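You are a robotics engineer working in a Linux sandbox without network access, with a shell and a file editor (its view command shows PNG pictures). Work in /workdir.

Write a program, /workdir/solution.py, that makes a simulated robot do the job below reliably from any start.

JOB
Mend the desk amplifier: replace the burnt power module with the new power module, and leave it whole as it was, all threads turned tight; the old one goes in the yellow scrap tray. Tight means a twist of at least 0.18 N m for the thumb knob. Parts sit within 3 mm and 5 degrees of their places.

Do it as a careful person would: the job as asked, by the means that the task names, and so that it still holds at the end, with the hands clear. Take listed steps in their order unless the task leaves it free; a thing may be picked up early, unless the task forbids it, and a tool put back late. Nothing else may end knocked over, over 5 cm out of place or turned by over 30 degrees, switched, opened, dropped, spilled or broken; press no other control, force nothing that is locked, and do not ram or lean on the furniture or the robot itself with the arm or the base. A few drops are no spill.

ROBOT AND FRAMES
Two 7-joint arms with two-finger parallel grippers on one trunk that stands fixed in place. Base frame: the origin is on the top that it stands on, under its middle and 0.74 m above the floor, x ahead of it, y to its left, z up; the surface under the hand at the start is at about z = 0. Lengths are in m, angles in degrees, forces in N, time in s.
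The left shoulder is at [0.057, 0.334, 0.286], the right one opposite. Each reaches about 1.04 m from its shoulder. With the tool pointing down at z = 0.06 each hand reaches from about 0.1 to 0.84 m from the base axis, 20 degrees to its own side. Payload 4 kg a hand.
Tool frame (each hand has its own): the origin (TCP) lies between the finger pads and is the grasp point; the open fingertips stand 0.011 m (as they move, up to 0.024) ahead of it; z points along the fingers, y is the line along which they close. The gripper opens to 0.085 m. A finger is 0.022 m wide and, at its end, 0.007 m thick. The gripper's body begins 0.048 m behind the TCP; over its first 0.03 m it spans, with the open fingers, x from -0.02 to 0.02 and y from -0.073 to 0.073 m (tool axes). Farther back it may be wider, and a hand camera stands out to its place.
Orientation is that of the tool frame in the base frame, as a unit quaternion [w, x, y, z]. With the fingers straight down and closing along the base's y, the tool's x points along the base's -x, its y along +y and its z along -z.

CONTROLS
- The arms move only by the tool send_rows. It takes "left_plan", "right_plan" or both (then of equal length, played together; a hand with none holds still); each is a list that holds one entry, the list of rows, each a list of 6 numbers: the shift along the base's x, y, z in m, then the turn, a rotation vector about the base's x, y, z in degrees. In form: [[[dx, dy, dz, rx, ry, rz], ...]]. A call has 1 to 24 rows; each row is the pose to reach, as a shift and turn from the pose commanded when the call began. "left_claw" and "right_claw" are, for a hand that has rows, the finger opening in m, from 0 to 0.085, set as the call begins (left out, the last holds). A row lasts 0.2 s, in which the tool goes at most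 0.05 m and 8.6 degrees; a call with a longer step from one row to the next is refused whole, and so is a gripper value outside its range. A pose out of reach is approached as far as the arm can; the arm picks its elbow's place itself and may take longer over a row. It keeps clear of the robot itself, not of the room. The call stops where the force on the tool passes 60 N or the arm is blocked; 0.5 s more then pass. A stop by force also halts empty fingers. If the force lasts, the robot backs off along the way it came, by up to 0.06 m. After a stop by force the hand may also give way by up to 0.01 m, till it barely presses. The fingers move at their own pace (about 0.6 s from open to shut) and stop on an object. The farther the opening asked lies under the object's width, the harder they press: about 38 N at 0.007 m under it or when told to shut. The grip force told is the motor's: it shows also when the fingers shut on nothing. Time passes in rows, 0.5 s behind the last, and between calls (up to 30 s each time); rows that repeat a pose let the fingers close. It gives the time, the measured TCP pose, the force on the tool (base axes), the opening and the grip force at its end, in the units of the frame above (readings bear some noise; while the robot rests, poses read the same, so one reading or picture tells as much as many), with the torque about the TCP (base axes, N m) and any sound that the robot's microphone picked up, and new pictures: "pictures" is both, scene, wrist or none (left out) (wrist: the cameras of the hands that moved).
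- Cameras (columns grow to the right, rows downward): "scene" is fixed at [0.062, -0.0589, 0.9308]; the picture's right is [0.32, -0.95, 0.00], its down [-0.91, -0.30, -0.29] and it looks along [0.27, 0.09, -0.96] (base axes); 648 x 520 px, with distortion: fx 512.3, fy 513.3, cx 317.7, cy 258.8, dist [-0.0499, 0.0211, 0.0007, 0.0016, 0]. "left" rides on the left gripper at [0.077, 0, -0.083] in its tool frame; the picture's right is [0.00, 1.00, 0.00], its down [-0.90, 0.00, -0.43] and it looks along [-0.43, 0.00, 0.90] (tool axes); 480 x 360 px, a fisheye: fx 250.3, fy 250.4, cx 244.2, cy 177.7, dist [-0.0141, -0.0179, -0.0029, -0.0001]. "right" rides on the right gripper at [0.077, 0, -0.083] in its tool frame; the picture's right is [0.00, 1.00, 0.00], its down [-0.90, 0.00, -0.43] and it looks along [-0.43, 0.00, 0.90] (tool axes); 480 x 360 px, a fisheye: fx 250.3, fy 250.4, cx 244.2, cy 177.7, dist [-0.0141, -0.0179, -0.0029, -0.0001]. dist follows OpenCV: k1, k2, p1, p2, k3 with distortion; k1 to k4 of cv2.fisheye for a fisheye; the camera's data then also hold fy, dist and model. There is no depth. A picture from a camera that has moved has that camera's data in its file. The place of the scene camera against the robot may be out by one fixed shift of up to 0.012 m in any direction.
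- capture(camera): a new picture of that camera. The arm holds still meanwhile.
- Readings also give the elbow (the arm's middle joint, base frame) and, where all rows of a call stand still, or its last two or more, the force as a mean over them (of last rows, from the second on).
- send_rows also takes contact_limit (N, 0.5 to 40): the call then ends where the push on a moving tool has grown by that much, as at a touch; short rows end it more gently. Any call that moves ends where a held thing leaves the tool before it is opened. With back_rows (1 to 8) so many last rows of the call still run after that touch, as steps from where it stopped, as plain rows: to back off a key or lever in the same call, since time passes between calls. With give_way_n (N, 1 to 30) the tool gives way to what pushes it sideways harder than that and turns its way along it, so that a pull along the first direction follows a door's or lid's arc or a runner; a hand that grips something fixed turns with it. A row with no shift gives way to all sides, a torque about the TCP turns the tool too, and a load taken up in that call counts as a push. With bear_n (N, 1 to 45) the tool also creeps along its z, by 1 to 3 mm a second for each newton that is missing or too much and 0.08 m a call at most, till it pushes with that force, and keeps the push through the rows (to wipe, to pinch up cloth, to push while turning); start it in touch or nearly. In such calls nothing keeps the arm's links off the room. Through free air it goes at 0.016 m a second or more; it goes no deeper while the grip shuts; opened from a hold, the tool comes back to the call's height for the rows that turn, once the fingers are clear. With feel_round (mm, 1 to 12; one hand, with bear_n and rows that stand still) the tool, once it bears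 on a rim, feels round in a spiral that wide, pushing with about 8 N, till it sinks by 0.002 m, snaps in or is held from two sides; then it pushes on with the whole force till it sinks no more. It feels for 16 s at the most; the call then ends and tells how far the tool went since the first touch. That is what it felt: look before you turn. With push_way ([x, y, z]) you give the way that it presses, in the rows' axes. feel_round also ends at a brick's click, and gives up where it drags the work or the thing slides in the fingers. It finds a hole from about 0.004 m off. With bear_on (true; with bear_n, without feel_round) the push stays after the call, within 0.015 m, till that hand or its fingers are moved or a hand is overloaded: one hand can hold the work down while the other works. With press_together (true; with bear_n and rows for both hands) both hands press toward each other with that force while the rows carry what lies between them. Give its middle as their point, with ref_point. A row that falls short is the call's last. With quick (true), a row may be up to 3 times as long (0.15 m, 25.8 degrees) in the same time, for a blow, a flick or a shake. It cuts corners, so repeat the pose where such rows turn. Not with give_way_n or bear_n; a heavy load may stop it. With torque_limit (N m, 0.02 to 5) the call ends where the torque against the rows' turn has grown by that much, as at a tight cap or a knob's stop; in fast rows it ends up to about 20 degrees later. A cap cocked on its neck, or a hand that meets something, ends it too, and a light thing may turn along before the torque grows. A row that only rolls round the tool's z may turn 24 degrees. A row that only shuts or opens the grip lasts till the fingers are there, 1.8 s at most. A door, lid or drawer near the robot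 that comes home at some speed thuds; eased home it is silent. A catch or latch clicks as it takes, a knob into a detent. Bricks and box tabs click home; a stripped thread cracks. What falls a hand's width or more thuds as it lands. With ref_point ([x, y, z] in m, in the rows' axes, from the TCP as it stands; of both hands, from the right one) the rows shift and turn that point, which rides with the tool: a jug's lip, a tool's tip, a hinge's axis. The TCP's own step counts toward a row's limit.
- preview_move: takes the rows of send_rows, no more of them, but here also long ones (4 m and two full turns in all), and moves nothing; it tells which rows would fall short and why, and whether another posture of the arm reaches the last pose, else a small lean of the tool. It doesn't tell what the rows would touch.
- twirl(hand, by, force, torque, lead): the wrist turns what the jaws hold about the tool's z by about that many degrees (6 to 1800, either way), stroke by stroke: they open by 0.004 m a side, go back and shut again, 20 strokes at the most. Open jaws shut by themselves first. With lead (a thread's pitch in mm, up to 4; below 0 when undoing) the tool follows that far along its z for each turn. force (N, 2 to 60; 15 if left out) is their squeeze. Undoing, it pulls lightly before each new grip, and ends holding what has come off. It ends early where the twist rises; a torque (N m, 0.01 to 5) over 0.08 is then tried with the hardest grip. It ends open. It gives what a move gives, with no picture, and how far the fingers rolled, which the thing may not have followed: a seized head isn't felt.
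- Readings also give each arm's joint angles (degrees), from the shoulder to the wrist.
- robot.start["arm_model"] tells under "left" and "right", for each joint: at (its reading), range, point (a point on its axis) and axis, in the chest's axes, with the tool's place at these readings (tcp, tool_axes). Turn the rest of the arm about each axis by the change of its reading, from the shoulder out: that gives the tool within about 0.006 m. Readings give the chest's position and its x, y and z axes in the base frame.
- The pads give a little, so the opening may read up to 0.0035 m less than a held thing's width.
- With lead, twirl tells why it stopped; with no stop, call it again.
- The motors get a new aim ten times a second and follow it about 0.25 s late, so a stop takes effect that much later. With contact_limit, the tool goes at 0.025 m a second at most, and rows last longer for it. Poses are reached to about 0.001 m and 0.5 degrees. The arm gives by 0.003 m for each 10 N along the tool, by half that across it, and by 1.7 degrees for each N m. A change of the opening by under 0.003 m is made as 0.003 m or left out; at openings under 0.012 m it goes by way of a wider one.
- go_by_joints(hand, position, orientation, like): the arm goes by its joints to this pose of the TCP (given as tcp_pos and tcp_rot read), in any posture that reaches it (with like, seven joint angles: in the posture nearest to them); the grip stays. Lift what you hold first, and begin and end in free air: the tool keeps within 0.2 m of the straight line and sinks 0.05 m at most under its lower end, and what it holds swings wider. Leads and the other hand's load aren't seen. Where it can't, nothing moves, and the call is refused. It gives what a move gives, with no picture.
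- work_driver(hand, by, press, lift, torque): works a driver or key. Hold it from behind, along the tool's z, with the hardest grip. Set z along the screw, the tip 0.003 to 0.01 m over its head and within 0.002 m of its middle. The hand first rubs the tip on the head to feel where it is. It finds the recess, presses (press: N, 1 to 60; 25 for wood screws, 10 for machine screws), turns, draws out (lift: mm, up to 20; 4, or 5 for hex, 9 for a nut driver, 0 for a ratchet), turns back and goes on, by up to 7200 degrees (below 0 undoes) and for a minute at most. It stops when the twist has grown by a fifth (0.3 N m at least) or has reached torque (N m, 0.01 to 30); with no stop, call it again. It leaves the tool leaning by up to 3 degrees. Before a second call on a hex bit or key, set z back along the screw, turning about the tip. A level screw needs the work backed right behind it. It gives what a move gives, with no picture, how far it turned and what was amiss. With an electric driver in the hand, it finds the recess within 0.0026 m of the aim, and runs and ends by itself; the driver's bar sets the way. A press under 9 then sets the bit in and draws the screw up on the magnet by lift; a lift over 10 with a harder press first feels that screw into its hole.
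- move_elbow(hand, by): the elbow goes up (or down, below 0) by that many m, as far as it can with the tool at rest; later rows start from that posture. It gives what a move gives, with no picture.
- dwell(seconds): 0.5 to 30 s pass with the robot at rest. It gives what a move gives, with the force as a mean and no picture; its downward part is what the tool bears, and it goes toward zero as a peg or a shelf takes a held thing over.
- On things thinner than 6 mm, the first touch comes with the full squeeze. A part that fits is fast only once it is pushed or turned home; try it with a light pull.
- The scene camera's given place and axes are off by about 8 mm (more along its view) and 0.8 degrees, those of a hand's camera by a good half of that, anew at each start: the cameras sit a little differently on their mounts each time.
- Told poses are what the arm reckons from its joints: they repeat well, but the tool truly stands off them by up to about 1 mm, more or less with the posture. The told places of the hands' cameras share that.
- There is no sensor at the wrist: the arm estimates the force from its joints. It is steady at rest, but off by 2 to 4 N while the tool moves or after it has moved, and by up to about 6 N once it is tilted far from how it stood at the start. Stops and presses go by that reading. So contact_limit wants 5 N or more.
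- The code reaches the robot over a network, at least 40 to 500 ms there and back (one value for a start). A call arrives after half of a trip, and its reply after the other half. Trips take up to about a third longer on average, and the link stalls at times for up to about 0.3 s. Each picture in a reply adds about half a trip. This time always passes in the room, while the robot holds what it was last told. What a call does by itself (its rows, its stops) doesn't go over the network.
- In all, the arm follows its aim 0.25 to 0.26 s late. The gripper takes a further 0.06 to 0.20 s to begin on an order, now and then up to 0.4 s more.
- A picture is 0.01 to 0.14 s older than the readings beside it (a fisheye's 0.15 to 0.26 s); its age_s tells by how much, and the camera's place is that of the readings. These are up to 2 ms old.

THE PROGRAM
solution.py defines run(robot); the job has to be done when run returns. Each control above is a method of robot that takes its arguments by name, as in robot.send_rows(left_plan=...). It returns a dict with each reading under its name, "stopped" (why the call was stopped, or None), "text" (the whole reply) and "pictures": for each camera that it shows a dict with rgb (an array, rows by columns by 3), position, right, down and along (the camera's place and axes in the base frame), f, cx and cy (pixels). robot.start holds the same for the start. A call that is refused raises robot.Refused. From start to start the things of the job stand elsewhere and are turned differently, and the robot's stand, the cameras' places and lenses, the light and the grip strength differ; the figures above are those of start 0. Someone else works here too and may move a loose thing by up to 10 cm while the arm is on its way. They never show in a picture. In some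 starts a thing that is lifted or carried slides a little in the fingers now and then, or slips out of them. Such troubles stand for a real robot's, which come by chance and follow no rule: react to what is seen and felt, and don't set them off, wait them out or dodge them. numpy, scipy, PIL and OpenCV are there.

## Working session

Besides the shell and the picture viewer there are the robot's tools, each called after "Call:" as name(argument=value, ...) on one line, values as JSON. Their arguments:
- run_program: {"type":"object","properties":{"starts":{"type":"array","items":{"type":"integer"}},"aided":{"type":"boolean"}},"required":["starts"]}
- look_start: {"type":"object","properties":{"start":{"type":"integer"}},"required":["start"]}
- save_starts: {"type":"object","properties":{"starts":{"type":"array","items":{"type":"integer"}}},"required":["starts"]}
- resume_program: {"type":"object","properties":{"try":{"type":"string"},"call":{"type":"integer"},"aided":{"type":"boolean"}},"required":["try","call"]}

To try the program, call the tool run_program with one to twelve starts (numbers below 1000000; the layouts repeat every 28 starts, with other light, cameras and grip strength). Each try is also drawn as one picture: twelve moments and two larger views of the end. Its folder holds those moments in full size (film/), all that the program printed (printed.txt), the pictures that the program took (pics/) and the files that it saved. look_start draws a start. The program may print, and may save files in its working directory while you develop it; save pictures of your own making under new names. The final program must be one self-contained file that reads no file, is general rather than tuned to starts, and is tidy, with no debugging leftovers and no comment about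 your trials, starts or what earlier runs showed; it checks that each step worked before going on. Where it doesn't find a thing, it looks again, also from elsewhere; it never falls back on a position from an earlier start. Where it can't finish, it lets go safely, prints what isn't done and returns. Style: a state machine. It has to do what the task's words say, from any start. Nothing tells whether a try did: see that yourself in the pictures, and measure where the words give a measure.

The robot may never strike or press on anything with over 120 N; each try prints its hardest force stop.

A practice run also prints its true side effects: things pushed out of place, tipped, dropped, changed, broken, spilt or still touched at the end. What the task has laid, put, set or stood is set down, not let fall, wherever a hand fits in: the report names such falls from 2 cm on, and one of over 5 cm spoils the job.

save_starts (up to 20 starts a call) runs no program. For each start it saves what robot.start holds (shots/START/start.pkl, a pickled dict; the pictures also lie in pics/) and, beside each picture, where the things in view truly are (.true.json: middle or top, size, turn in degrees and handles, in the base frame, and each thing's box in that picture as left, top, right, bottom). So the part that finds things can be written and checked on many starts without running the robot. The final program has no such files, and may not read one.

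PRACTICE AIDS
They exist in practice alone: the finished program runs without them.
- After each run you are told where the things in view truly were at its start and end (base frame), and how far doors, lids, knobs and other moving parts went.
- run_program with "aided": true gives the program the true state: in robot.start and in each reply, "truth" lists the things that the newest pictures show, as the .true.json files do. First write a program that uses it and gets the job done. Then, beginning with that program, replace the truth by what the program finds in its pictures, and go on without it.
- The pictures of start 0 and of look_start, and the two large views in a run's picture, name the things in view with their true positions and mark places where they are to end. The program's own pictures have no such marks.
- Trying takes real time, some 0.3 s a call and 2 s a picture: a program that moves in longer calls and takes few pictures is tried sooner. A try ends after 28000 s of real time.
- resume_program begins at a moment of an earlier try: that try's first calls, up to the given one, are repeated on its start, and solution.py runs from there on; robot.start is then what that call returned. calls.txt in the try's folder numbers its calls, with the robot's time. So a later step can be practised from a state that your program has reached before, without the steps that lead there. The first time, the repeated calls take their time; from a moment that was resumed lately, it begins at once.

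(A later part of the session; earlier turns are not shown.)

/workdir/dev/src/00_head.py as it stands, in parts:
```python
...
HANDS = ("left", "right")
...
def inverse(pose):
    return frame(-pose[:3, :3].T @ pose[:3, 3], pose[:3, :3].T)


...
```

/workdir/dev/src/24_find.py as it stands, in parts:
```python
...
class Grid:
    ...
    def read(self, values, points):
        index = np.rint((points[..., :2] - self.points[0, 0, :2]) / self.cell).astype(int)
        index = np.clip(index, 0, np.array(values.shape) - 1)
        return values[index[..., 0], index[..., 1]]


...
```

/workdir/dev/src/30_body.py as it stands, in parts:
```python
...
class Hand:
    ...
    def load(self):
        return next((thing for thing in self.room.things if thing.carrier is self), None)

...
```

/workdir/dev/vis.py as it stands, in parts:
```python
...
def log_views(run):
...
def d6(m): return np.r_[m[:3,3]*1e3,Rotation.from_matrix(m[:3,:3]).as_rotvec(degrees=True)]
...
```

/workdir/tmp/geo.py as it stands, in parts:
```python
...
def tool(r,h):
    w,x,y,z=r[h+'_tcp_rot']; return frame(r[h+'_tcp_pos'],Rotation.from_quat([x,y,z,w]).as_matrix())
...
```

```bash
cd /workdir && cat dev/recorder.py dev/build.sh dev/vis.py dev/sub.py dev/mock.py dev/slides.py; cat tmp/h1.py tmp/g2.py tmp/bench2.py; du -sh runs tmp shots; df -h /workdir | tail -1
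```

```text
# ---- dev-only recorder
import pickle as _pickle, time as _time, traceback as _tb
class _Rec:
    def __init__(s, robot):
        s._r = robot; s.Refused = robot.Refused; s.start = robot.start; s.log = []; s.tag = ''; s.truth = {}; s.t0 = _time.time()
        if 'arm_model' not in s.start:
            s.start = dict(s.start); s.start['arm_model'] = _pickle.load(open('/workdir/shots/0/start.pkl', 'rb'))['arm_model']
        s._note('start', {}, s.start)
    def _note(s, name, kw, rep):
        d = {k: v for k, v in rep.items() if k != 'pictures'}
        d['pictures'] = {c: {**{k: v for k, v in p.items() if k != 'rgb'}, 'png': cv2.imencode('.png', np.ascontiguousarray(p['rgb']))[1]} for c, p in (rep.get('pictures') or {}).items()}
        for t in rep.get('truth') or []: s.truth[t['name']] = t
        if 'clock' in rep: s.clock = rep['clock']
        s.log.append(dict(call=name, kw=kw, rep=d, tag=s.tag, real=_time.time() - s.t0))
        txt = rep.get('text', '')
        if (rep.get('stopped') and 'contact_limit' not in kw) or 'leant' in txt or rep.get('heard'):
            print('   [%d %.0fs %s]' % (len(s.log) - 1, s.clock, name), ' | '.join(x for x in txt.split('\n') if not x.startswith(('clock', 'left_', 'right_', 'chest', 'picture', 'truth')))[:300])
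    def __getattr__(s, name):
        f = getattr(s._r, name)
        def call(**kw):
            try: rep = f(**kw)
            except s.Refused as e:
                print('   REFUSED', name, e); s.log.append(dict(call=name, kw=kw, rep={'refused': str(e), 'pictures': {}}, tag=s.tag, real=_time.time() - s.t0)); raise
            s._note(name, kw, rep); return rep
        return call
    def save(s):
        _pickle.dump(s.log, open('log.pkl', 'wb')); print('calls', len(s.log), 'clock', s.clock, 'real %.0f' % (_time.time() - s.t0))
_run = run
def run(robot):
    global REC
    REC = _Rec(robot)
    try: _run(REC)
    except Exception: _tb.print_exc(); print(_tb.format_exc())
    finally: REC.save()
# ---- dev-only tracing
def _d(p): return '(%.4f %.4f %.4f) y%.1f t%.1f' % (*p[:3, 3], yaw_of(p), np.degrees(np.arccos(np.clip(abs(p[2, 2]), -1, 1))))
_NAMES = {'amplifier': 'amplifier case', 'lid': 'amplifier lid', 'thumb knob': 'thumb knob', 'new module': 'new power module', 'burnt module': 'burnt power module', 'scrap tray': 'yellow scrap tray'}
def _err(thing, pose):
    t = REC.truth.get(_NAMES[thing.name])
    if not t: return ''
    e = placed(upright(yaw=-yaw_of(pose)), pose[:3, 3] - [*t['centre'][:2], t['foot_top_z'][0]]) * 1e3
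    return 'err(%.1f %.1f %.1f) %.0f tilt %s' % (*e, wrapped(yaw_of(pose) - t['yaw'], thing.period or 1), t.get('tilt'))
def _p(*a): print('[%d %.0fs]' % (len(REC.log) - 1, REC.clock), *a)
def _snapshot(job):
    st = dict(things={t.name: (t.offset.copy(), getattr(t.carrier, 'name', None), t.lost) for t in job.room.things},
              hands={h.name: (h.mount.copy(), h.calibrated, h.held_width) for h in job.hands},
              extra={k: v for k, v in vars(job).items() if isinstance(v, (int, float, bool, np.ndarray))})
    return st
def _wrap(cls, name, before=None, after=None):
    f = getattr(cls, name)
    def g(*a, **k):
        if before: before(*a, **k)
        r = f(*a, **k)
        if after: after(r, *a, **k)
        return r
    setattr(cls, name, g)
for _s in State:
    if _s is not State.DONE:
        def _b(job, _s=_s):
            REC.tag = _s.name; _p('=====', _s.name); REC.job = job
            REC.log[-1].setdefault('states', []).append((_s.name, _snapshot(job), job.room.open_ground))
        _wrap(Job, _s.name.lower(), _b)
_LAST = {}
_few = fit_near
def fit_near(thing, view, *a, **k):
    r = _few(thing, view, *a, **k); _LAST.setdefault('first', r[1]); return r
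_fl = fit_load
def fit_load(view, thing):
    p, s = _fl(view, thing)
    d = inverse(thing.offset) @ inverse(view.tool) @ p
    _p('  load', thing.name, 's%.2f' % s, 'change', (d[:3, 3] * 1e3).round(1), Rotation.from_matrix(d[:3, :3]).as_rotvec(degrees=True).round(1), _err(thing, p))
    return p, s
def _note_look(r, hand):
    job = getattr(REC, 'job', None)
    if job: REC.log[-1]['job'] = _snapshot(job)
_wrap(Hand, 'look', None, _note_look)
_wrap(Bench, 'track', lambda *a: _LAST.clear(), lambda r, b, h, t, *a: _p('  track', h.name[0], 'z%.3f' % h.pose[2, 3], b.face_of(t).name, 's%.2f' % _LAST.get('first', -1), _d(b.face_of(t).pose), _err(b.face_of(t), b.face_of(t).pose)))
_wrap(Bench, 'calibrate', None, lambda r, b, h, v: _p('  mount', h.name, (h.mount[:3, 3] * 1e3).round(1), _err(b.lid, b.lid.pose)))
_wrap(Bench, 'pick', lambda b, t, h, g, s: _p('  pick', t.name, h.name, _d(t.pose), _err(t, t.pose), 'grip', _d(g.pose), 'gap %.3f' % s.gap))
_wrap(Bench, 'set_down', lambda b, h, p, c=None: _p('  set_down', h.load.name, _d(p)))
_wrap(Bench, 'search', lambda b, t: _p('  search', t.name), lambda r, b, t: _p('  found', t.name, _d(t.pose), _err(t, t.pose)))
_wrap(Hand, 'lower', None, lambda r, h, g, f, *a: r and _p('  contact', f, 'z %.4f' % h.pose[2, 3], 'load z %.4f' % h.load.pose[2, 3] if h.load else '', h.reading('force')))
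_wrap(Job, 'twirl', None, lambda r, j, h, *a, **k: _p('  twirl', h.name, r, 'z %.4f' % h.pose[2, 3], h.posture))
#!/bin/bash
cd /workdir
if [ "$1" = final ]; then cat dev/src/*.py > solution.py; else cat dev/src/*.py dev/recorder.py $@ > solution.py; fi
python3 -c "import ast,sys; ast.parse(open('/workdir/solution.py').read())" && wc -l solution.py
# dev helpers: load sources and logged views
import pickle,glob,os,sys
def load_src(*names):
    fs=sorted(glob.glob('/workdir/dev/src/*.py'))
    return ''.join(open(f).read() for f in fs if not names or os.path.basename(f)[:2] in names)
exec(load_src('00','10','20','22','24'))
np.set_printoptions(precision=4,suppress=True,linewidth=200)
class Stub:
    def __init__(s,name): s.name=name; s.mount=np.eye(4); s.load=None; s.calibrated=False
STUB={h:Stub(h) for h in HANDS}
def old_views(run):
    L=pickle.load(open(f'/workdir/runs/{run}/log.pkl','rb')); out=[]
    for tag,r in L:
        if not tag.startswith('snap'): continue
        for h in HANDS:
            if h in r['pictures'] and tag.split(':')[1]==h:
                st=STUB[h]; w,x,y,z=r[h+'_tcp_rot']; st.pose=frame(r[h+'_tcp_pos'],Rotation.from_quat([x,y,z,w]).as_matrix()); st.opening=r[h+'_gripper_width']
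                v=View(r['pictures'][h],st); v.tag=tag; v.truth={t['name']:t for t in r.get('truth',[])}; v.op=st.opening; out.append(v)
    return out
def tpose(v,name,z=0):
    t=v.truth[name]; return upright(t['centre'][0],t['centre'][1],z,t['yaw'])
def desc(p): 
    return '(%.4f %.4f %.4f) yaw %.2f tilt %.2f'%(*p[:3,3],yaw_of(p),np.degrees(np.arccos(np.clip(abs(p[2,2]),-1,1))))
def draw(v,thing,pose,S=3,reach=2.5,held=False,im=None):
    if im is None: im=cv2.resize(v.rgb[...,::-1].clip(0,255).astype(np.uint8),None,fx=S,fy=S,interpolation=cv2.INTER_CUBIC)
    m=match_edges(v,thing.edges,thing.solids,pose,reach,held); r=m.misses(pose)
    for p,q,e in zip(v.pixels(placed(pose,m.points)),m.spots,r):
        c=lambda a:tuple(int(round(x)) for x in (a+0.5)*S-0.5)
        cv2.circle(im,c(p),1,(0,255,0) if abs(e)<0.9 else (0,0,255),-1)
        if abs(e)>=0.9: cv2.line(im,c(p),c(q),(0,255,255),1)
    return im
def ortho(v,pose,z,hx,hy,res=0.0002,grid=0.01,gain=1):
    xs=np.arange(-hx,hx,res); ys=np.arange(hy,-hy,-res); X,Y=np.meshgrid(xs,ys)
    P=placed(pose,np.stack([X,Y,0*X+z],-1).reshape(-1,3))
    im=(v.colours(v.pixels(P).reshape(*X.shape,2))[...,::-1]*gain).clip(0,255).astype(np.uint8).copy()
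    for g in np.arange(-0.2,0.2001,grid):
        for h in np.arange(-0.2,0.2001,grid):
            cv2.circle(im,(int(round((g+hx)/res)),int(round((hy-h)/res))),2 if abs(g)<1e-6 or abs(h)<1e-6 else 1,(0,255,255),-1)
    return im
def sheet(ims,cols,out='/workdir/tmp/m1.png'):
    H=max(i.shape[0] for i in ims); W=max(i.shape[1] for i in ims)
    ims=[cv2.copyMakeBorder(i,0,H-i.shape[0],0,W-i.shape[1],0) for i in ims]
    while len(ims)%cols: ims.append(np.zeros_like(ims[0]))
    cv2.imwrite(out,np.vstack([np.hstack(ims[i:i+cols]) for i in range(0,len(ims),cols)]))
class Th: pass
def refine_geometry(views,poses,groups,solids,view_spread=(3e-4,3e-4,3e-4,0.1,0.1,0.1),reach=2,held=False,common=(0.002,0.002,1e-6,1e-3,1e-3,1)):
    """groups: name->edges. Solves per group: outward offset, dz, dx, dy"""
    names=list(groups); rows=[]
    for i,(v,p) in enumerate(zip(views,poses)):
        for g,n in enumerate(names):
            e=groups[n]; m=match_edges(v,e,solids,p,reach,held)
            if len(m.points):
                idx=np.linalg.norm(m.points[:,None,:2]-e[None,:,:2],axis=2).argmin(1)
                rows.append((i,g,m,e[idx,3:6]))
    G=len(names)
    spread=[0.002,0.002,0.001,0.001]*G+list(view_spread)*len(views)
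    def misses(x):
        gp=x[:4*G].reshape(G,4); vp=x[4*G:].reshape(-1,6); out=[]
        P=[p@twist(s) for p,s in zip(poses,vp)]
        for i,g,m,D in rows:
            pts=m.points+gp[g,0]*D+[gp[g,2],gp[g,3],gp[g,1]]
            out.append(np.sum((m.view.pixels(placed(P[i],pts))-m.spots)*m.normals,1))
        return np.concatenate(out)*4
    x=solve_robustly(misses,spread,3); r=misses(x)/4; gi=np.concatenate([[g]*len(m.points) for i,g,m,D in rows])
    for g,n in enumerate(names):
        print('%-10s out %+.2f dz %+.2f dx %+.2f dy %+.2f  n=%d  mad %.2f px'%(n,*(x[4*g:4*g+4]*1e3),(gi==g).sum(),1.48*np.median(np.abs(r[gi==g])) if (gi==g).any() else 0))
def log_views(run):
    L=pickle.load(open(f'/workdir/runs/{run}/log.pkl','rb')); out=[]; cur=None; hands={h:Stub(h) for h in HANDS}; truth={}
    for i,e in enumerate(L):
        r=e['rep']
        if 'left_tcp_pos' in r: cur=r
        truth={**truth,**{t['name']:t for t in r.get('truth') or []}}
        if e['call']=='capture':
            h=e['kw']['camera']
            if h not in HANDS: continue
            st=hands[h]; w,x,y,z=cur[h+'_tcp_rot']; st.pose=frame(cur[h+'_tcp_pos'],Rotation.from_quat([x,y,z,w]).as_matrix()); st.opening=cur[h+'_gripper_width']
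            p=dict(r['pictures'][h]); p['rgb']=cv2.imdecode(p['png'],1)
            v=View(p,st); v.job=e.get('job')
            if v.job:
                op=st.opening; st=v.hand=Stub(h); st.opening=op; st.mount,st.calibrated,_=v.job['hands'][h]
                v.things={t.name:t for t in (make_case(),make_lid(),make_knob(),make_tray(),make_module('burnt module'),make_module('new module'))}
                st.pose=v.tool
                for n,(off,car,lost) in v.job['things'].items():
                    t=v.things[n]; t.put(off,st if car in HANDS else v.things.get(car))
                    if car==h: st.load=t
                if st.load is not None: v.load=(st.load.pose,st.load.body)
            v.tag=e['tag']; v.truth=truth; v.op=st.opening; v.call=i; out.append(v)
    return out
def bgr(v): return v.rgb[...,::-1].clip(0,255).astype(np.uint8).copy()
TN={'amplifier': 'amplifier case', 'lid': 'amplifier lid', 'thumb knob': 'thumb knob', 'new module': 'new power module', 'burnt module': 'burnt power module', 'scrap tray': 'yellow scrap tray'}
def d6(m): return np.r_[m[:3,3]*1e3,Rotation.from_matrix(m[:3,:3]).as_rotvec(degrees=True)]
def recal_views(run):
    """views of a 019/020 log with the camera tied to the tool and calibrated afresh"""
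    VV=log_views(run); lid=make_lid()
    for h in HANDS:
        V=[v for v in VV if v.hand.name==h]
        A=np.vstack([np.hstack([v.tool[:3,:3],np.eye(3)[:,:2]]) for v in V]); b=np.concatenate([v.told[:3,3]-v.tool[:3,3] for v in V])
        x=np.linalg.lstsq(A,b,rcond=None)[0]
        for v in V: v.told[:2,3]-=x[3:]; v.tool[:3,3]=v.told[:3,3]-v.tool[:3,:3]@x[:3]
        S=[v for v in V if v.tag=='SURVEY']; st=Stub(h)
        for v in S: v.hand=st
        hi=[v for v in S if v.tool[2,3]>0.2][-4:]; lo=[v for v in S if v.tool[2,3]<0.2][-3:]; g=tpose(lo[0],'amplifier lid',0.042)
        m=fit_mount([hi,lo],lid,[g,g])[0]
        for v in V: v.hand.mount=m; v.hand.calibrated=True
    return VV
def sub(f,a,b,n=1):
    f='/workdir/dev/'+f if f.endswith('.py') and not f[0].isdigit() else [p for p in __import__('glob').glob('/workdir/dev/src/%s*.py'%f)][0]
    s=open(f).read(); assert s.count(a)>=1,(f,a); open(f,'w').write(s.replace(a,b) if n==0 else s.replace(a,b,n))
import pickle,time,sys,glob,json
exec(''.join(open(f).read() for f in sorted(glob.glob('/workdir/dev/src/*.py'))))
np.set_printoptions(precision=3,suppress=True,linewidth=200)
def truth(k):
    T={}
    for f in glob.glob(f'/workdir/shots/{k}/pics/*.true.json'):
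        for t in json.load(open(f))['things']: T[t['name']]=t
    return T
class Fake:
    class Refused(Exception): pass
    def __init__(s,k):
        s.start=pickle.load(open(f'/workdir/shots/{k}/start.pkl','rb')); s.st=dict(s.start); s.st['stopped']=None; s.t=0; s.n=0
        s.arms={h:Arm(s.start,h) for h in HANDS}; s.mingap=np.ones(5)
    def setq(s,h,q):
        p=s.arms[h].chain(q)[2][0]; x,y,z,w=Rotation.from_matrix(p[:3,:3]).as_quat()
        s.st=dict(s.st); s.st.update({h+'_joint angles':list(q),h+'_tcp_pos':list(p[:3,3]),h+'_tcp_rot':[w,x,y,z],'stopped':None,'heard':None}); s.n+=1
        hand=[x for x in s.job.hands if x.name==h][0]
        if s.job.overviews: s.mingap=np.minimum(s.mingap,hand.gaps(np.array([q]),hand.other.posture,touching=s.job.room.things)[0])
    def go_by_joints(s,hand,position,orientation,like):
        s.t+=0.9+np.abs(np.array(like)-s.st[hand+'_joint angles']).max()/20; s.setq(hand,np.array(like)); return s.st
    def send_rows(s,**kw):
        h='left' if 'left_plan' in kw else 'right'; rows=np.array(kw[h+'_plan'][0]); s.t+=0.7+0.2*len(rows)
        assert np.linalg.norm(np.diff(rows[:,:3],axis=0,prepend=0),axis=1).max()<0.05
        hand=[x for x in s.job.hands if x.name==h][0]
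        q=np.array([s.st[h+'_joint angles']]); p0=s.arms[h].chain(q)[2][0]; stop=None
        if 'contact_limit' in kw and hand.load is not None:
            z=hand.load.pose[2,3]; floors=[f for f in s.floors(hand.load) if z+rows[-1,2]<f]
            if floors: rows=rows*max(0,(z-floors[0]))/-rows[-1,2]; stop='touch'
        for r in rows:
            g=frame(p0[:3,3]+r[:3],Rotation.from_rotvec(r[3:],degrees=True).as_matrix()@p0[:3,:3])
            for _ in range(2): q=s.arms[h].nearer(q,g[None])[0]
        assert s.arms[h].slack(q)[0]>0,('limit',q)
        s.setq(h,q[0]); s.st['stopped']=stop
        if kw.get('contact_limit',0)>15: s.st['heard']='snap'
        if h+'_claw' in kw: s.st[h+'_gripper_width']=kw[h+'_claw']+(0.012 if kw[h+'_claw']<0.0405 and kw[h+'_claw'] not in (hand.held_width+0.018,) else 0)
        return s.st
    def floors(s,t):
        j=s.job
        if apart(t.pose,j.case.pose)<0.06: return [{'lid':0.042,'thumb knob':0.0735}.get(t.name,0.007)]
        return [0.004 if apart(t.pose,j.tray.pose)<0.04 else 0.0]
    def twirl(s,hand,by,**kw):
        s.st=dict(s.st); s.t+=200 if abs(by)>400 else 30
        s.st.update({'fingers rolled':2200*np.sign(by) if abs(by)>400 else by,'stopped':('come off' if by<0 else 'torque asked') if abs(by)>400 else None}); return s.st
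def play(k,verbose=False,shift=None):
    T=truth(k); r=Fake(k); turned='leaflet' not in T
    P=lambda n: upright(*T[n]['centre'][:2],0,T[n]['yaw'])
    log=[]
    class J(Job):
        def notice(s,thing,views,near=False):
            if thing is s.case: s.case.put(P('amplifier lid'))
            if thing is s.new: s.new.put(P('new power module') if shift is None else shift)
            if thing is s.tray: s.tray.put(upright(0.05,-0.195,0,90) if turned else P('yellow scrap tray'))
            return True
        def calibrate(s,hand,views): s.look_round(hand,(*s.case.pose[:2,3],0.14),count=3); hand.calibrated=True
        def map_ground(s):
            x,y=GROUND.points[...,0],GROUND.points[...,1]
            bare=((x<0.35)&(y>-0.38)&(y<0.42)&((x>-0.05)|(abs(y)>0.25))) if turned else ((x>-0.05)&(y>-0.42)&(y<0.38)&~GROUND.covered_by(P('leaflet'),(0.42,0.193)))
            bare&=(np.hypot(x-0.02,y)>0.06)
            i,o=(cv2.distanceTransform(np.uint8(m),cv2.DIST_L2,5) for m in (bare,~bare)); s.room.open_ground=(i-o)*GROUND.cell
        def track(s,hand,thing): pass
        def check_hold(s,hand,view): pass
        def pick(s,t,h,g,st):
            log.append('%s:%s%s %.3f'%(t.name.split()[0],h.name[0],'' if g in t.grips else '*',st.gap)); return super().pick(t,h,g,st)
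        def set_down(s,h,p,c=None):
            log.append('>(%.2f %.2f)'%tuple(p[:2,3])); return super().set_down(h,p,c)
        def straddle_knob(s,*a):
            h=super().straddle_knob(*a); log.append('tw:'+h.name[0]); return h
        def in_tray(s,*a): return True
        def knob_height(s,*a): return 0.068
    Hand.look=lambda s: None
    job=r.job=J(r); t=time.time(); job.run()
    print(k,'sim %.0f calls %d cpu %.1f'%(r.t,r.n,time.time()-t),r.mingap,' '.join(log))
if __name__=='__main__':
    for k in map(int,sys.argv[1:]): play(k)
# list slides / slips / moved things from aided logs
import pickle,sys,glob,numpy as np
from scipy.spatial.transform import Rotation as R
N=['amplifier lid','thumb knob','new power module','burnt power module','amplifier case','yellow scrap tray']
for run in sorted(glob.glob('/workdir/runs/%s*/log.pkl'%sys.argv[1])):
    L=pickle.load(open(run,'rb')); prev={}; out=[]; last={}
    for i,e in enumerate(L):
        r=e['rep']
        if 'left_tcp_pos' not in r: continue
        T={t['name']:t for t in r.get('truth') or []}
        for n in N:
            if n not in T: continue
            t=T[n]; c=np.array(t['centre']); held=None
            for h in ('left','right'):
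                if r[h+'_gripper_force']>5 and np.linalg.norm(c-r[h+'_tcp_pos'])<0.05 and n not in N[4:]:
                    w,x,y,z=r[h+'_tcp_rot']; M=R.from_quat([x,y,z,w]).as_matrix()
                    held=(h,M.T@(c-r[h+'_tcp_pos']),(t['yaw']-np.degrees(np.arctan2(-M[0,1],M[1,1]))),t.get('tilt'),i)
            p=prev.get(n)
            if held and p and p[0]==held[0] and e['call']!='twirl':
                d=(held[1]-p[1])*1e3; dy=(held[2]-p[2]+180)%360-180
                if np.linalg.norm(d)>2.8 or abs(dy)>2.5 or abs(held[3]-p[3])>2: out.append('%d(%d) %s %s: SLIDE %s d%s yaw %.0f tilt %s->%s w%.4f z%.3f'%(i,p[4],e['tag'],e['call'],n,d.round(1),dy,p[3],held[3],r[held[0]+'_gripper_width'],r[held[0]+'_tcp_pos'][2]))
            if not held and not p and n in last and np.linalg.norm(c-last[n][0])>0.004 and not any(np.linalg.norm(c-r[h+'_tcp_pos'])<0.06 for h in('left','right')): out.append('%d(%d) %s %s: MOVED %s %s->%s yaw %s->%s'%(i,last[n][2],e['tag'],e['call'],n,last[n][0],c,last[n][1],t['yaw']))
            prev[n]=held; last[n]=(c,t['yaw'],i)
        if 'left the tool' in (r.get('stopped') or ''): out.append('%d %s %s: SLIP %s tcp %s %s'%(i,e['tag'],e['call'],r.get('heard'),r['left_tcp_pos'],r['right_tcp_pos']))
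    print(run.split('/')[-2]); [print('   ',o) for o in out]
import pickle,sys
L=pickle.load(open(f'/workdir/runs/{sys.argv[1]}/log.pkl','rb'))
import numpy as np
for i in range(int(sys.argv[2]),int(sys.argv[3])):
    e=L[i]; r=e['rep']; h=sys.argv[4]
    kw={k:(np.round(v[0][-1],4).tolist() if k.endswith('_plan') else v) for k,v in e['kw'].items() if k not in('like','orientation')}
    print(i,e['call'],kw,'->',r.get(h+'_tcp_pos'),r.get(h+'_gripper_width'),r.get(h+'_force'),(r.get('stopped') or '')[:60],r.get('heard') or '')
    for t in r.get('truth') or []:
        if len(sys.argv)>5 and sys.argv[5] in t['name']: print('     ',t['name'],t['centre'],t['yaw'],t.get('tilt'),t['foot_top_z'])
exec(open('/workdir/dev/vis.py').read())
import sys
ims=[]
for spec in sys.argv[1:]:
    run,calls=spec.split(':'); calls=[int(c) for c in calls.split(',')]
    for v in log_views(run):
        if v.call in calls:
            im=bgr(v); cv2.putText(im,'%s %d'%(run[4:],v.call),(5,15),0,0.5,(0,0,255),1); ims.append(im)
sheet(ims,3)
exec(open('/workdir/dev/vis.py').read())
cases=pickle.load(open('/workdir/tmp/cases.pkl','rb'))
MK={'amplifier':make_case,'lid':make_lid,'thumb knob':make_knob,'scrap tray':make_tray,'new module':lambda:make_module('m'),'burnt module':lambda:make_module('m')}
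def trial(n,colour=None,plans=((10,5,2.5,1.5),),amp=0.003):
    t=MK[n]()
    if colour: t.outline[:,6:9]=colour
    rng=np.random.default_rng(0); bad=0; S=[]; N=0
    for v,g,s in cases[n][:90]:
        u8=v.rgb; v.rgb=u8.astype(np.float32)
        ref,sr=max((fit_pose(v,t,g@upright(dx,dy),ON_GROUND,(3,2.5,1.5)) for dx,dy in((0,0),(.002,.002),(-.002,.002),(.002,-.002),(-.002,-.002))),key=lambda f:f[1]); S.append(sr)
        for k in range(3):
            g2=ref@upright(*rng.normal(0,amp,2),0,rng.normal(0,amp*600))
            p,sp=max((fit_pose(v,t,g2,ON_GROUND,r) for r in plans),key=lambda f:f[1]); N+=1
            bad+=apart(p,ref)>0.0008 or (t.period and turned_apart(p,ref)>1)
        v.rgb=u8
    print(n,colour,plans,'bad %d/%d'%(bad,N),'support min %.2f p5 %.2f mean %.2f'%(min(S),np.percentile(S,5),np.mean(S)))
if __name__=='__main__':
    for c in (None,(1,0,-0.6),(1.0,0.0,-0.3),(1,0,-0.85)): trial('lid',c)
    for n in MK:
        if n!='lid': trial(n)
        trial(n,None,((10,5,2.5,1.5),(4,2.5,1.5)))
665M	runs
538M	tmp
83M	shots
/dev/vda        252G  2.7G   79G   4% /
```

```bash
cd /workdir && ls runs/020_start3 runs/020_start3/film | head -40; cat runs/020_start3/printed.txt | cut -c1-220 | head -120
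```

```text
runs/020_start3:
calls.txt
film
film.png
log.pkl
pics
printed.txt
solution.py

runs/020_start3/film:
00_0s.png
01_16s.png
02_41s.png
03_57s.png
04_74s.png
05_92s.png
06_176s.png
07_329s.png
08_387s.png
09_452s.png
10_575s.png
11_746s.png
[0 0s] ===== SURVEY
[17 46s]   mount left [-1.3 -1.9 -5.7] err(-0.9 -1.1 0.0) 0 tilt 0
[34 92s]   mount right [  0.1  -2.7 -11.5] err(-0.1 -0.2 0.0) -0 tilt 0
[34 92s] ===== KNOB_OFF
[41 107s]   track l z0.122 lid s0.98 (0.1979 -0.0061 0.0420) y-66.7 t0.0 err(-0.3 -1.0 0.0) 0 tilt 0
   [48 313s twirl] fingers rolled: -720.0 | strokes: 5 | stopped: it has come off its thread and is still held
[48 313s]   twirl left -2270.0 z 0.1057 [ 103.    31.2   49.   119.5  -33.3   44.3 -166. ]
[52 321s]   set_down thumb knob (0.1040 -0.1320 0.0000) y-150.0 t0.0
[55 329s]   contact 7 z 0.0266 load z 0.0021 [-1.7, 1.6, 1.0]
[58 333s]   track l z0.120 thumb knob s0.92 (0.1015 -0.1328 0.0000) y-150.2 t0.0 err(2.6 -0.6 0.0) -0 tilt 0
[58 333s] ===== LID_OFF
[58 333s]   pick lid left (0.1979 -0.0061 0.0420) y-66.7 t0.0 err(-0.3 -1.0 0.0) 0 tilt 0 grip (0.0000 0.0000 0.0355) y-90.0 t0.0 gap 0.063
[62 339s]   track l z0.155 lid s1.00 (0.1978 -0.0056 0.0420) y-66.9 t0.0 err(-0.8 -1.0 0.0) 0 tilt 0
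[64 340s]   track l z0.108 lid s1.00 (0.1979 -0.0061 0.0420) y-66.9 t0.0 err(-0.3 -1.1 0.0) 0 tilt 0
[72 352s]   load lid s0.72 change [-0.2 -0.3 -0.2] [-0.2  0.4 -0. ] err(0.3 -1.6 -0.3) 0 tilt 0
[73 357s]   set_down lid (0.2480 -0.1800 0.0000) y-150.0 t0.0
[76 367s]   contact 7 z 0.0398 load z 0.0042 [0.6, 0.4, 0.9]
[79 371s]   track l z0.156 lid s0.93 (0.2469 -0.1821 0.0000) y-149.9 t0.0 err(1.0 -0.5 0.0) 0 tilt 0
[81 374s]   track l z0.160 amplifier s0.94 (0.1975 -0.0057 0.0000) y-66.9 t0.0 err(-0.4 -0.3 0.0) 0 tilt 0
[81 374s] ===== OLD_OUT
[81 374s]   pick burnt module right (0.2132 -0.0425 0.0070) y-66.9 t0.0 err(-1.1 -1.5 0.0) 0 tilt 0 grip (0.0000 -0.0040 0.0460) y-0.0 t0.0 gap 0.043
[88 388s]   track r z0.141 amplifier s1.00 (0.1995 -0.0065 0.0000) y-67.1 t0.0 err(1.0 1.2 0.0) -0 tilt 0
[90 389s]   track r z0.141 amplifier s0.99 (0.1996 -0.0069 0.0000) y-67.1 t0.0 err(1.4 1.2 0.0) -0 tilt 0
[92 390s]   track r z0.084 amplifier s0.91 (0.1997 -0.0058 0.0000) y-67.0 t0.0 err(0.4 1.6 0.0) -0 tilt 0
   [98 400s send_rows] right joints allow a turn about the tool's z of: [270.0, -200.0] | heard: pop
[100 402s]   load burnt module s0.82 change [-1.4 -0.1  2.5] [0.1 0.8 0.1] err(-0.6 -0.0 2.9) 0 tilt 0
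[103 406s]   load burnt module s0.53 change [ 1.2 -0.  -1.4] [ 0. -0. -0.] err(0.7 0.4 2.3) -0 tilt 1
[103 406s]   track r z0.139 scrap tray s0.95 (0.2003 0.1945 0.0000) y89.4 t0.0 err(-0.5 -0.3 0.0) -1 tilt 0
[105 407s]   load burnt module s0.53 change [ 0.3 -0.  -0.6] [ 0.  -0.1 -0. ] err(0.8 0.4 0.8) -0 tilt 1
[105 407s]   track r z0.141 scrap tray s0.96 (0.2001 0.1945 0.0000) y89.4 t0.0 err(-0.5 -0.1 0.0) -1 tilt 0
[107 408s]   load burnt module s0.50 change [-0.4  0.   0.3] [ 0.1 -0.3 -0.1] err(0.9 -0.3 1.6) -1 tilt 1
[107 408s]   track r z0.110 scrap tray s0.95 (0.2001 0.1948 0.0000) y89.5 t0.0 err(-0.2 -0.1 0.0) -0 tilt 0
[107 408s]   set_down burnt module (0.2001 0.1948 0.0040) y-45.5 t0.0
[110 416s]   contact 7 z 0.0505 load z 0.0047 [0.0, 0.5, 0.9]
[113 420s]   track r z0.141 scrap tray s0.96 (0.2002 0.1945 0.0000) y89.5 t0.0 err(-0.5 -0.2 0.0) -1 tilt 0
[113 420s] ===== NEW_IN
[113 420s]   pick new module left (0.0379 -0.1462 0.0000) y-160.0 t0.0 err(0.8 -1.1 0.0) -1 tilt 0 grip (0.0000 -0.0040 0.0460) y180.0 t0.0 gap 0.036
[121 435s]   track l z0.141 new module s0.96 (0.0385 -0.1469 0.0000) y-159.4 t0.0 err(0.4 -0.3 0.0) -0 tilt 0
[123 437s]   track l z0.076 new module s0.80 (0.0389 -0.1469 0.0000) y-159.4 t0.0 err(0.0 -0.2 0.0) -0 tilt 0
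[130 448s]   load new module s0.71 change [ 0.8 -0.   1.4] [-0.1  0.5 -0.2] err(1.2 0.3 1.7) 0 tilt 0
[133 453s]   load new module s0.74 change [-0.8 -0.1 -4.9] [-0.1 -1.7 -0.2] err(1.3 0.3 2.4) -0 tilt 2
[133 453s]   track l z0.140 amplifier s1.00 (0.1975 -0.0057 0.0000) y-67.0 t0.0 err(-0.4 -0.3 0.0) 0 tilt 0
[135 454s]   load new module s0.75 change [ 0.2 -0.1 -0.5] [-0.  -0.2 -0.3] err(0.3 0.4 1.7) -0 tilt 1
[135 454s]   track l z0.144 amplifier s1.00 (0.1975 -0.0063 0.0000) y-66.9 t0.0 err(0.1 -0.6 0.0) 0 tilt 0
[137 456s]   load new module s0.95 change [-0.2 -0.3  0.2] [ 0.  -0.1 -0.3] err(0.2 -0.1 1.6) -1 tilt 0
[137 456s]   track l z0.107 amplifier s0.94 (0.1978 -0.0058 0.0000) y-66.9 t0.0 err(-0.3 -0.1 0.0) 0 tilt 0
[144 466s]   contact 8 z 0.0593 load z 0.0095 [0.3, 1.2, 2.5]
   [145 470s send_rows] left joints allow a turn about the tool's z of: [240.0, -220.0] | heard: snap | stopped in row 18 (left hand): the force on the tool changed by as much as was asked; the commanded pose now lies on
[145 470s]   contact 18 z 0.0585 load z 0.0087 [0.8, -0.5, -1.0]
[148 474s]   track l z0.131 amplifier s0.97 (0.1976 -0.0056 0.0000) y-67.0 t0.0 err(-0.5 -0.3 0.0) 0 tilt 0
[148 474s] ===== LID_ON
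[148 474s]   pick lid left (0.2469 -0.1821 0.0000) y-149.9 t0.0 err(1.0 -0.5 0.0) 0 tilt 0 grip (0.0000 0.0000 0.0355) y90.0 t0.0 gap 0.032
[152 485s]   track l z0.157 lid s1.00 (0.2472 -0.1822 0.0000) y-149.9 t0.0 err(0.8 -0.2 0.0) 0 tilt 0
[154 487s]   track l z0.065 lid s0.99 (0.2476 -0.1823 0.0000) y-150.0 t0.0 err(0.5 0.0 0.0) 0 tilt 0
[162 499s]   load lid s0.93 change [ 0.4 -0.2 -0.1] [ 0.1 -0.6  0.1] err(0.3 -0.0 0.3) -0 tilt 0
[165 503s]   load lid s0.79 change [-0.6 -0.1 -6.8] [ 0.1  0.8 -0.2] err(-0.9 -1.0 0.8) 0 tilt 1
[165 503s]   track l z0.156 amplifier s0.86 (0.1977 -0.0056 0.0000) y-67.0 t0.0 err(-0.4 -0.1 0.0) 0 tilt 0
[172 515s]   contact 8 z 0.0853 load z 0.0422 [-0.4, -0.1, 1.8]
[175 518s]   track l z0.130 lid s0.97 (0.1974 -0.0057 0.0420) y-67.0 t0.0 err(-0.9 -1.4 0.0) 0 tilt 0
[175 518s] ===== KNOB_ON
[175 518s]   pick thumb knob left (0.1015 -0.1328 0.0000) y-150.2 t0.0 err(2.6 -0.6 0.0) -0 tilt 0 grip (0.0000 0.0000 0.0245) y180.0 t0.0 gap 0.014
[179 523s]   track l z0.119 thumb knob s0.90 (0.1025 -0.1317 0.0000) y-150.2 t0.0 err(1.2 -1.0 0.0) -0 tilt 0
[181 525s]   track l z0.054 thumb knob s0.70 (0.1033 -0.1319 0.0000) y-150.2 t0.0 err(0.5 -0.5 0.0) -0 tilt 0
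[189 537s]   load thumb knob s0.56 change [-0.1 -0.2  0.5] [ 0.1  0.3 -0. ] err(-0.1 -0.5 1.1) -0 tilt 0
[192 546s]   load thumb knob s0.58 change [-0.4  0.3  2.1] [-0.1 -0.  -0. ] err(0.0 -0.1 2.1) -0 tilt 1
[192 546s]   track l z0.120 lid s1.00 (0.1977 -0.0058 0.0420) y-67.0 t0.0 err(-0.7 -1.1 0.0) -0 tilt 0
[196 552s]   contact 8 z 0.0988 load z 0.0762 [0.0, 1.2, 3.5]
[199 577s] ===== TIGHTEN
[206 589s]   track r z0.127 lid s1.00 (0.1985 -0.0056 0.0420) y-67.0 t0.0 err(0.8 0.2 0.0) -0 tilt 0
   [212 738s twirl] fingers rolled: 800.0 | strokes: 7 | stopped: the twist at the wrist rose to the torque asked for
[212 738s]   twirl right 1820.0 z 0.0923 [ 69.3  25.4   2.4 121.7  -0.2  32.9 -63.6]
[215 741s]   track r z0.130 lid s0.95 (0.1984 -0.0064 0.0420) y-67.7 t0.0 err(0.5 0.2 0.0) -1 tilt 0
[215 741s] ===== CLEAR
The amplifier is mended.
calls 218 clock 746.2 real 1113
```

View /workdir/runs/020_start3/film.png

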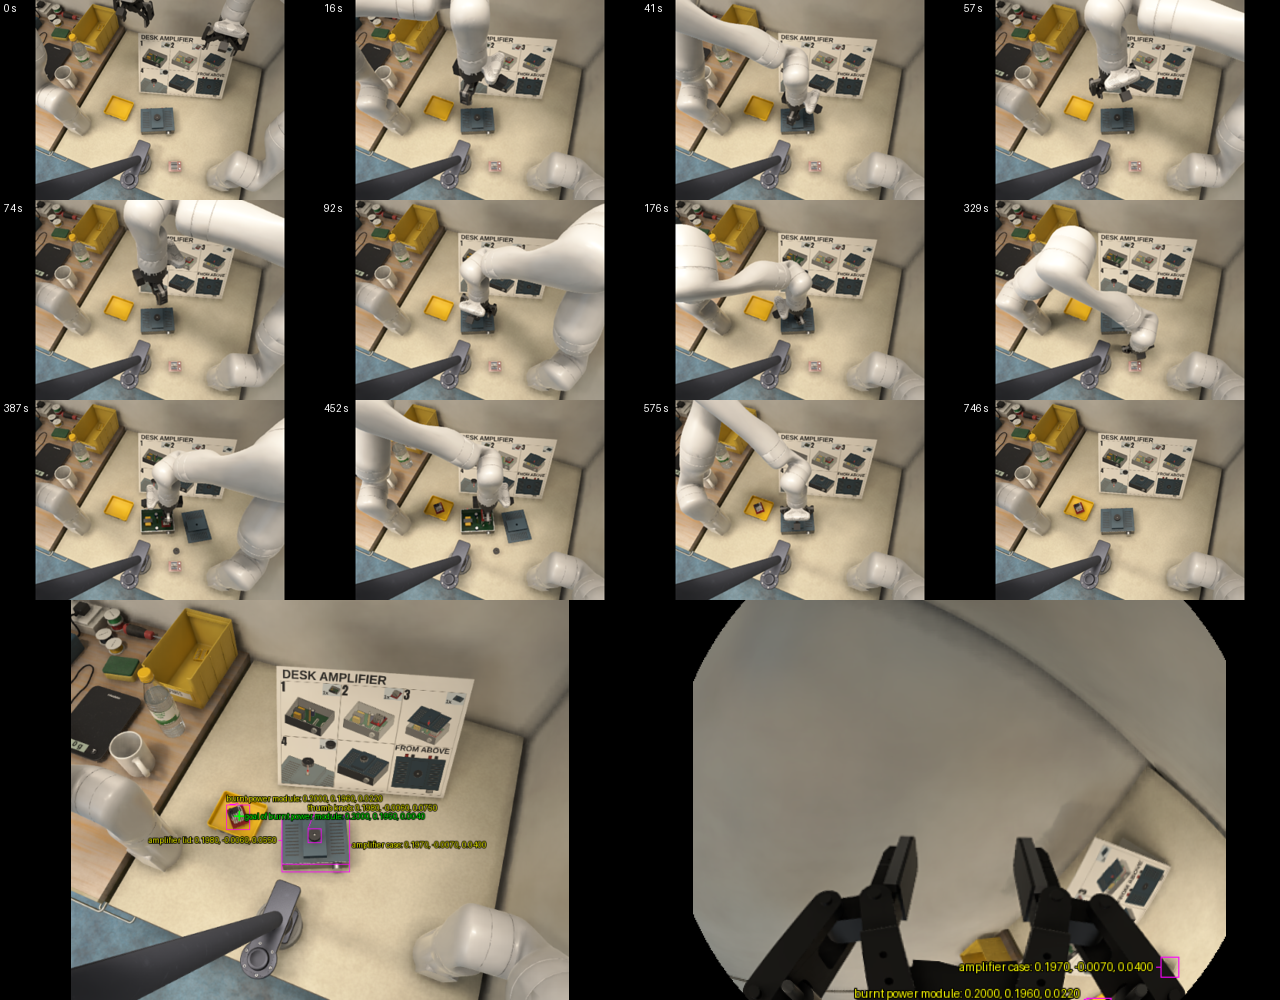

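```bash
cd /workdir && cat > tmp/c1.py <<'E'
exec(open('/workdir/dev/vis.py').read())
import sys
for run in ['020_start3','020_start5','020_start16','020_start21']:
    VV=log_views(run)
    for h in HANDS:
        V=[v for v in VV if v.hand.name==h]
        A=np.vstack([np.hstack([v.tool[:3,:3],np.eye(3)[:,:2]]) for v in V]); b=np.concatenate([v.told[:3,3]-v.tool[:3,3] for v in V])
        x=np.linalg.lstsq(A,b,rcond=None)[0]; r=(A@x-b).reshape(-1,3)*1e3
        rel=np.array([d6(inverse(inverse(V[0].tool)@V[0].told)@inverse(v.tool)@v.told)[3:] for v in V])
        print(run,h,len(V),(x*1e3).round(2),'res',r.std(0).round(2),np.abs(r).max(0).round(2),'rot sd',rel.std(0).round(3),np.abs(rel-rel.mean(0)).max(0).round(3))
L=pickle.load(open('/workdir/runs/020_start3/log.pkl','rb'))
for e in L[5:9]:
    print(e['call'],{k:v for k,v in e['rep'].items() if k in('left_tcp_pos','left_tcp_rot')},{c:{k:v for k,v in p.items() if k!='png'} for c,p in e['rep']['pictures'].items()})
E
python3 tmp/c1.py
```

```text
020_start3 left 30 [ 76.91   0.05 -82.12  -1.13   0.14] res [0.16 0.19 0.23] [0.37 0.4  0.47] rot sd [0.059 0.074 0.053] [0.117 0.214 0.121]
020_start3 right 17 [ 76.9   -0.06 -83.6   -0.07  -0.55] res [0.21 0.17 0.21] [0.44 0.42 0.38] rot sd [0.074 0.057 0.045] [0.139 0.121 0.099]
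020_start5 left 29 [ 76.9   -0.03 -82.48  -0.71  -0.05] res [0.19 0.2  0.17] [0.42 0.52 0.37] rot sd [0.104 0.089 0.065] [0.2   0.186 0.152]
020_start5 right 16 [ 76.88  -0.11 -83.43   0.07  -0.44] res [0.13 0.15 0.2 ] [0.25 0.39 0.4 ] rot sd [0.087 0.104 0.067] [0.198 0.204 0.139]
020_start16 left 27 [ 76.82  -0.03 -82.35  -0.75   0.7 ] res [0.19 0.19 0.19] [0.51 0.39 0.54] rot sd [0.057 0.068 0.05 ] [0.158 0.17  0.111]
020_start16 right 44 [ 76.88  -0.03 -83.51  -0.38  -0.34] res [0.18 0.19 0.23] [0.43 0.41 0.55] rot sd [0.063 0.055 0.067] [0.131 0.204 0.311]
020_start21 left 25 [ 76.86   0.03 -82.35  -0.96   0.52] res [0.26 0.21 0.2 ] [0.59 0.42 0.56] rot sd [0.057 0.057 0.043] [0.123 0.132 0.105]
020_start21 right 29 [ 76.88  -0.02 -83.48  -0.21  -0.55] res [0.31 0.24 0.3 ] [0.86 0.46 0.77] rot sd [0.062 0.069 0.092] [0.162 0.249 0.384]
capture {} {'left': {'position': array([ 0.1119, -0.0003,  0.4226]), 'right': array([0.0008, 1.    , 0.0011]), 'down': array([ 0.9025, -0.0012,  0.4306]), 'along': array([ 0.4306,  0.0007, -0.9025]), 'f': 250.3, 'cx': 244.2, 'cy': 177.7, 'fy': 250.4, 'dist': array([-0.0141, -0.0179, -0.0029, -0.0001]), 'model': 'fisheye', 'age_s': 0.228}}
go_by_joints {'left_tcp_pos': [0.19, -0.0, 0.3399], 'left_tcp_rot': [-0.001, -0.707, 0.708, 0.001]} {}
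capture {} {'left': {'position': array([ 0.1889, -0.077 ,  0.4222]), 'right': array([-1.    ,  0.0027,  0.0026]), 'down': array([0.0036, 0.9033, 0.429 ]), 'along': array([-0.0012,  0.429 , -0.9033]), 'f': 250.3, 'cx': 244.2, 'cy': 177.7, 'fy': 250.4, 'dist': array([-0.0141, -0.0179, -0.0029, -0.0001]), 'model': 'fisheye', 'age_s': 0.201}}
go_by_joints {'left_tcp_pos': [0.1895, -0.0001, 0.3404], 'left_tcp_rot': [0.001, 1.0, -0.001, -0.002]} {}
```

```bash
cd /workdir && cat > tmp/c2.py <<'E'
import pickle,numpy as np
L=pickle.load(open('/workdir/runs/020_start3/log.pkl','rb'))
for i in list(range(14,26))+list(range(80,100))+list(range(186,200)):
    e=L[i]; r=e['rep']; kw=e['kw']
    print(i,e['call'][:6],kw.get('hand') or [k[:5] for k in kw if k.endswith('plan')],[np.round(v[0][-1],4).tolist() for k,v in kw.items() if k.endswith('_plan')],r.get('left_tcp_pos'),r.get('left_tcp_rot'),'|',r.get('right_tcp_pos'),r.get('right_tcp_rot'))
E
python3 tmp/c2.py
```

```text
14 go_by_ left [] [0.1975, -0.0054, 0.1399] [-0.001, -0.706, 0.708, 0.001] | [0.3851, -0.3178, 0.7586] [0.507, 0.254, 0.804, 0.18]
15 captur [] [] None None | None None
16 go_by_ left [] [0.198, -0.0052, 0.1396] [0.0, 0.002, 1.0, 0.0] | [0.3851, -0.3178, 0.7586] [0.507, 0.254, 0.804, 0.18]
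17 captur [] [] None None | None None
18 go_by_ left [] [0.3262, 0.1172, 0.3055] [-0.002, -0.271, 0.963, 0.0] | [0.3851, -0.3177, 0.7587] [0.507, 0.254, 0.804, 0.18]
19 go_by_ left [] [0.3847, 0.3174, 0.7583] [0.435, -0.469, 0.702, -0.313] | [0.3851, -0.3177, 0.7586] [0.507, 0.254, 0.804, 0.18]
20 go_by_ right [] [0.3849, 0.3172, 0.7579] [0.436, -0.468, 0.702, -0.313] | [0.3795, -0.0681, 0.497] [0.23, -0.043, 0.969, 0.078]
21 go_by_ right [] [0.3848, 0.3172, 0.758] [0.436, -0.468, 0.702, -0.313] | [0.1898, -0.0002, 0.3401] [0.002, -0.382, 0.924, 0.001]
22 captur [] [] None None | None None
23 go_by_ right [] [0.3849, 0.3171, 0.758] [0.436, -0.468, 0.702, -0.313] | [0.1903, -0.0002, 0.34] [0.001, 0.384, 0.923, 0.0]
24 captur [] [] None None | None None
25 go_by_ right [] [0.3849, 0.3171, 0.758] [0.436, -0.468, 0.702, -0.313] | [0.1902, -0.0, 0.34] [-0.002, 0.923, 0.384, -0.002]
80 go_by_ left [] [0.1982, -0.0061, 0.1598] [0.003, 0.833, -0.553, -0.001] | [0.3851, -0.3172, 0.7583] [0.44, 0.456, 0.711, 0.304]
81 captur [] [] None None | None None
82 send_r ['right'] [[0.0, 0.0, 0.0, 0.0, 0.0, 0.0]] [0.1982, -0.0061, 0.1598] [0.002, 0.833, -0.553, -0.001] | [0.3852, -0.3173, 0.7582] [0.44, 0.456, 0.711, 0.304]
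83 go_by_ left [] [0.3005, -0.0245, 0.234] [0.002, 0.878, -0.478, -0.001] | [0.3852, -0.3173, 0.7582] [0.44, 0.456, 0.711, 0.304]
84 go_by_ left [] [0.3846, 0.317, 0.7587] [0.017, 0.844, -0.007, 0.537] | [0.3852, -0.3172, 0.7582] [0.44, 0.456, 0.711, 0.304]
85 go_by_ right [] [0.385, 0.3168, 0.7583] [0.017, 0.844, -0.007, 0.537] | [0.2924, -0.028, 0.2577] [-0.001, 0.558, 0.83, 0.002]
86 go_by_ right [] [0.385, 0.3167, 0.7583] [0.017, 0.844, -0.007, 0.537] | [0.2096, -0.0438, 0.1407] [0.001, 0.551, 0.834, 0.0]
87 send_r ['right'] [[-0.0001, -0.0003, 0.0003, 0.0632, 0.0956, -0.016]] [0.385, 0.3167, 0.7583] [0.017, 0.844, -0.007, 0.537] | [0.2094, -0.0441, 0.1406] [0.0, 0.551, 0.834, 0.001]
88 captur [] [] None None | None None
89 send_r ['right'] [[0.002, -0.0008, 0.0004, -0.0955, 0.0634, -0.1896]] [0.385, 0.3167, 0.7583] [0.017, 0.844, -0.007, 0.537] | [0.2114, -0.0451, 0.1411] [0.0, 0.551, 0.834, 0.001]
90 captur [] [] None None | None None
91 send_r ['right'] [[0.0001, -0.0002, -0.0581, -0.0955, 0.0634, -0.206]] [0.385, 0.3167, 0.7583] [0.017, 0.844, -0.007, 0.537] | [0.2114, -0.0457, 0.084] [-0.002, 0.555, 0.832, -0.003]
92 captur [] [] None None | None None
93 send_r ['right'] [[0.0002, 0.0015, -0.006, 0.16, -0.3809, 0.364]] [0.385, 0.3167, 0.7583] [0.017, 0.844, -0.007, 0.537] | [0.2121, -0.0441, 0.0774] [0.001, 0.551, 0.834, 0.0]
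94 send_r ['right'] [[-0.0005, -0.0001, 0.0006, 0.0633, 0.0956, -0.1447]] [0.385, 0.3167, 0.7583] [0.017, 0.844, -0.007, 0.537] | [0.211, -0.0441, 0.0779] [0.001, 0.551, 0.834, 0.001]
95 send_r ['right'] [[0.0006, -0.0001, 0.0001, -0.0323, 0.1589, -0.1447]] [0.385, 0.3167, 0.7583] [0.017, 0.844, -0.007, 0.537] | [0.2123, -0.044, 0.0779] [0.001, 0.555, 0.832, 0.001]
96 send_r ['right'] [[-0.0007, -0.0002, -0.0249, -0.0322, 0.1588, 0.364]] [0.385, 0.3167, 0.7583] [0.017, 0.844, -0.007, 0.537] | [0.2113, -0.0446, 0.053] [-0.002, 0.551, 0.834, -0.003]
97 send_r ['right'] [[0.0, 0.0, 0.0, 0.0, 0.0, 0.0]] [0.385, 0.3167, 0.7583] [0.017, 0.844, -0.007, 0.537] | [0.2115, -0.0445, 0.0532] [-0.002, 0.551, 0.834, -0.003]
98 send_r ['right'] [[0.0, 0.0, 0.02, 0.0, 0.0, 0.0]] [0.385, 0.3167, 0.7583] [0.017, 0.844, -0.007, 0.537] | [0.2109, -0.0439, 0.0734] [-0.001, 0.551, 0.834, -0.002]
99 send_r ['right'] [[0.0, 0.0, 0.0678, 0.0, 0.0, 0.0]] [0.385, 0.3167, 0.7583] [0.017, 0.844, -0.007, 0.537] | [0.211, -0.0444, 0.1416] [-0.001, 0.551, 0.834, -0.002]
186 send_r ['left_'] [[0.0, 0.0, 0.0, 0.0, 0.0, 0.0]] [0.1039, -0.1331, 0.0252] [0.001, -0.257, 0.966, 0.003] | [0.3845, -0.3175, 0.7583] [0.247, 0.736, 0.414, 0.476]
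187 send_r ['left_'] [[0.0, 0.0, 0.02, 0.0, 0.0, 0.0]] [0.1034, -0.1324, 0.0442] [0.002, -0.257, 0.966, 0.003] | [0.3845, -0.3175, 0.7583] [0.247, 0.736, 0.414, 0.476]
188 send_r ['left_'] [[0.0, 0.0, 0.076, 0.0, 0.0, 0.0]] [0.1037, -0.133, 0.1208] [0.001, -0.257, 0.966, 0.003] | [0.3845, -0.3175, 0.7584] [0.247, 0.736, 0.414, 0.476]
189 captur [] [] None None | None None
190 go_by_ left [] [0.197, -0.006, 0.128] [0.0, 0.982, 0.187, 0.0] | [0.3845, -0.3175, 0.7584] [0.247, 0.736, 0.414, 0.476]
191 send_r ['left_'] [[0.0005, 0.0005, -0.0083, 0.0, 0.0, 0.0]] [0.1977, -0.005, 0.1197] [-0.001, 0.982, 0.187, 0.0] | [0.3845, -0.3175, 0.7584] [0.247, 0.736, 0.414, 0.476]
192 captur [] [] None None | None None
193 send_r ['left_'] [[0.0006, -0.0006, -0.0096, -0.1126, -0.0214, 0.0]] [0.1992, -0.0053, 0.1097] [-0.001, 0.982, 0.187, 0.0] | [0.3845, -0.3175, 0.7584] [0.247, 0.736, 0.414, 0.476]
194 send_r ['left_'] [[-0.0009, -0.0003, 0.0004, -0.1126, -0.0214, 0.0]] [0.1978, -0.006, 0.1099] [0.0, 0.982, 0.187, 0.0] | [0.3845, -0.3175, 0.7584] [0.247, 0.736, 0.414, 0.476]
195 send_r ['left_'] [[0.0005, 0.0004, 0.0002, 0.0, 0.0, 0.0]] [0.1979, -0.0062, 0.111] [0.0, 0.982, 0.187, 0.0] | [0.3845, -0.3175, 0.7583] [0.247, 0.736, 0.414, 0.476]
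196 send_r ['left_'] [[0.0004, 0.0006, -0.0209, 0.0, 0.0, 0.0]] [0.1989, -0.0058, 0.0988] [0.0, 0.982, 0.187, 0.0] | [0.3845, -0.3175, 0.7584] [0.247, 0.736, 0.414, 0.476]
197 twirl left [] [0.1985, -0.0059, 0.0983] [0.001, -0.186, 0.983, -0.001] | [0.3845, -0.3175, 0.7584] [0.247, 0.736, 0.414, 0.476]
198 send_r ['left_'] [[0.0, 0.0, 0.0, 0.0, 0.0, 0.0]] [0.1985, -0.0059, 0.0983] [0.001, -0.186, 0.983, -0.001] | [0.3845, -0.3175, 0.7584] [0.247, 0.736, 0.414, 0.476]
199 send_r ['left_'] [[0.0, 0.0, 0.0267, 0.0, 0.0, 0.0]] [0.1986, -0.0052, 0.1255] [0.001, -0.186, 0.983, -0.001] | [0.3845, -0.3175, 0.7584] [0.247, 0.736, 0.414, 0.476]
```

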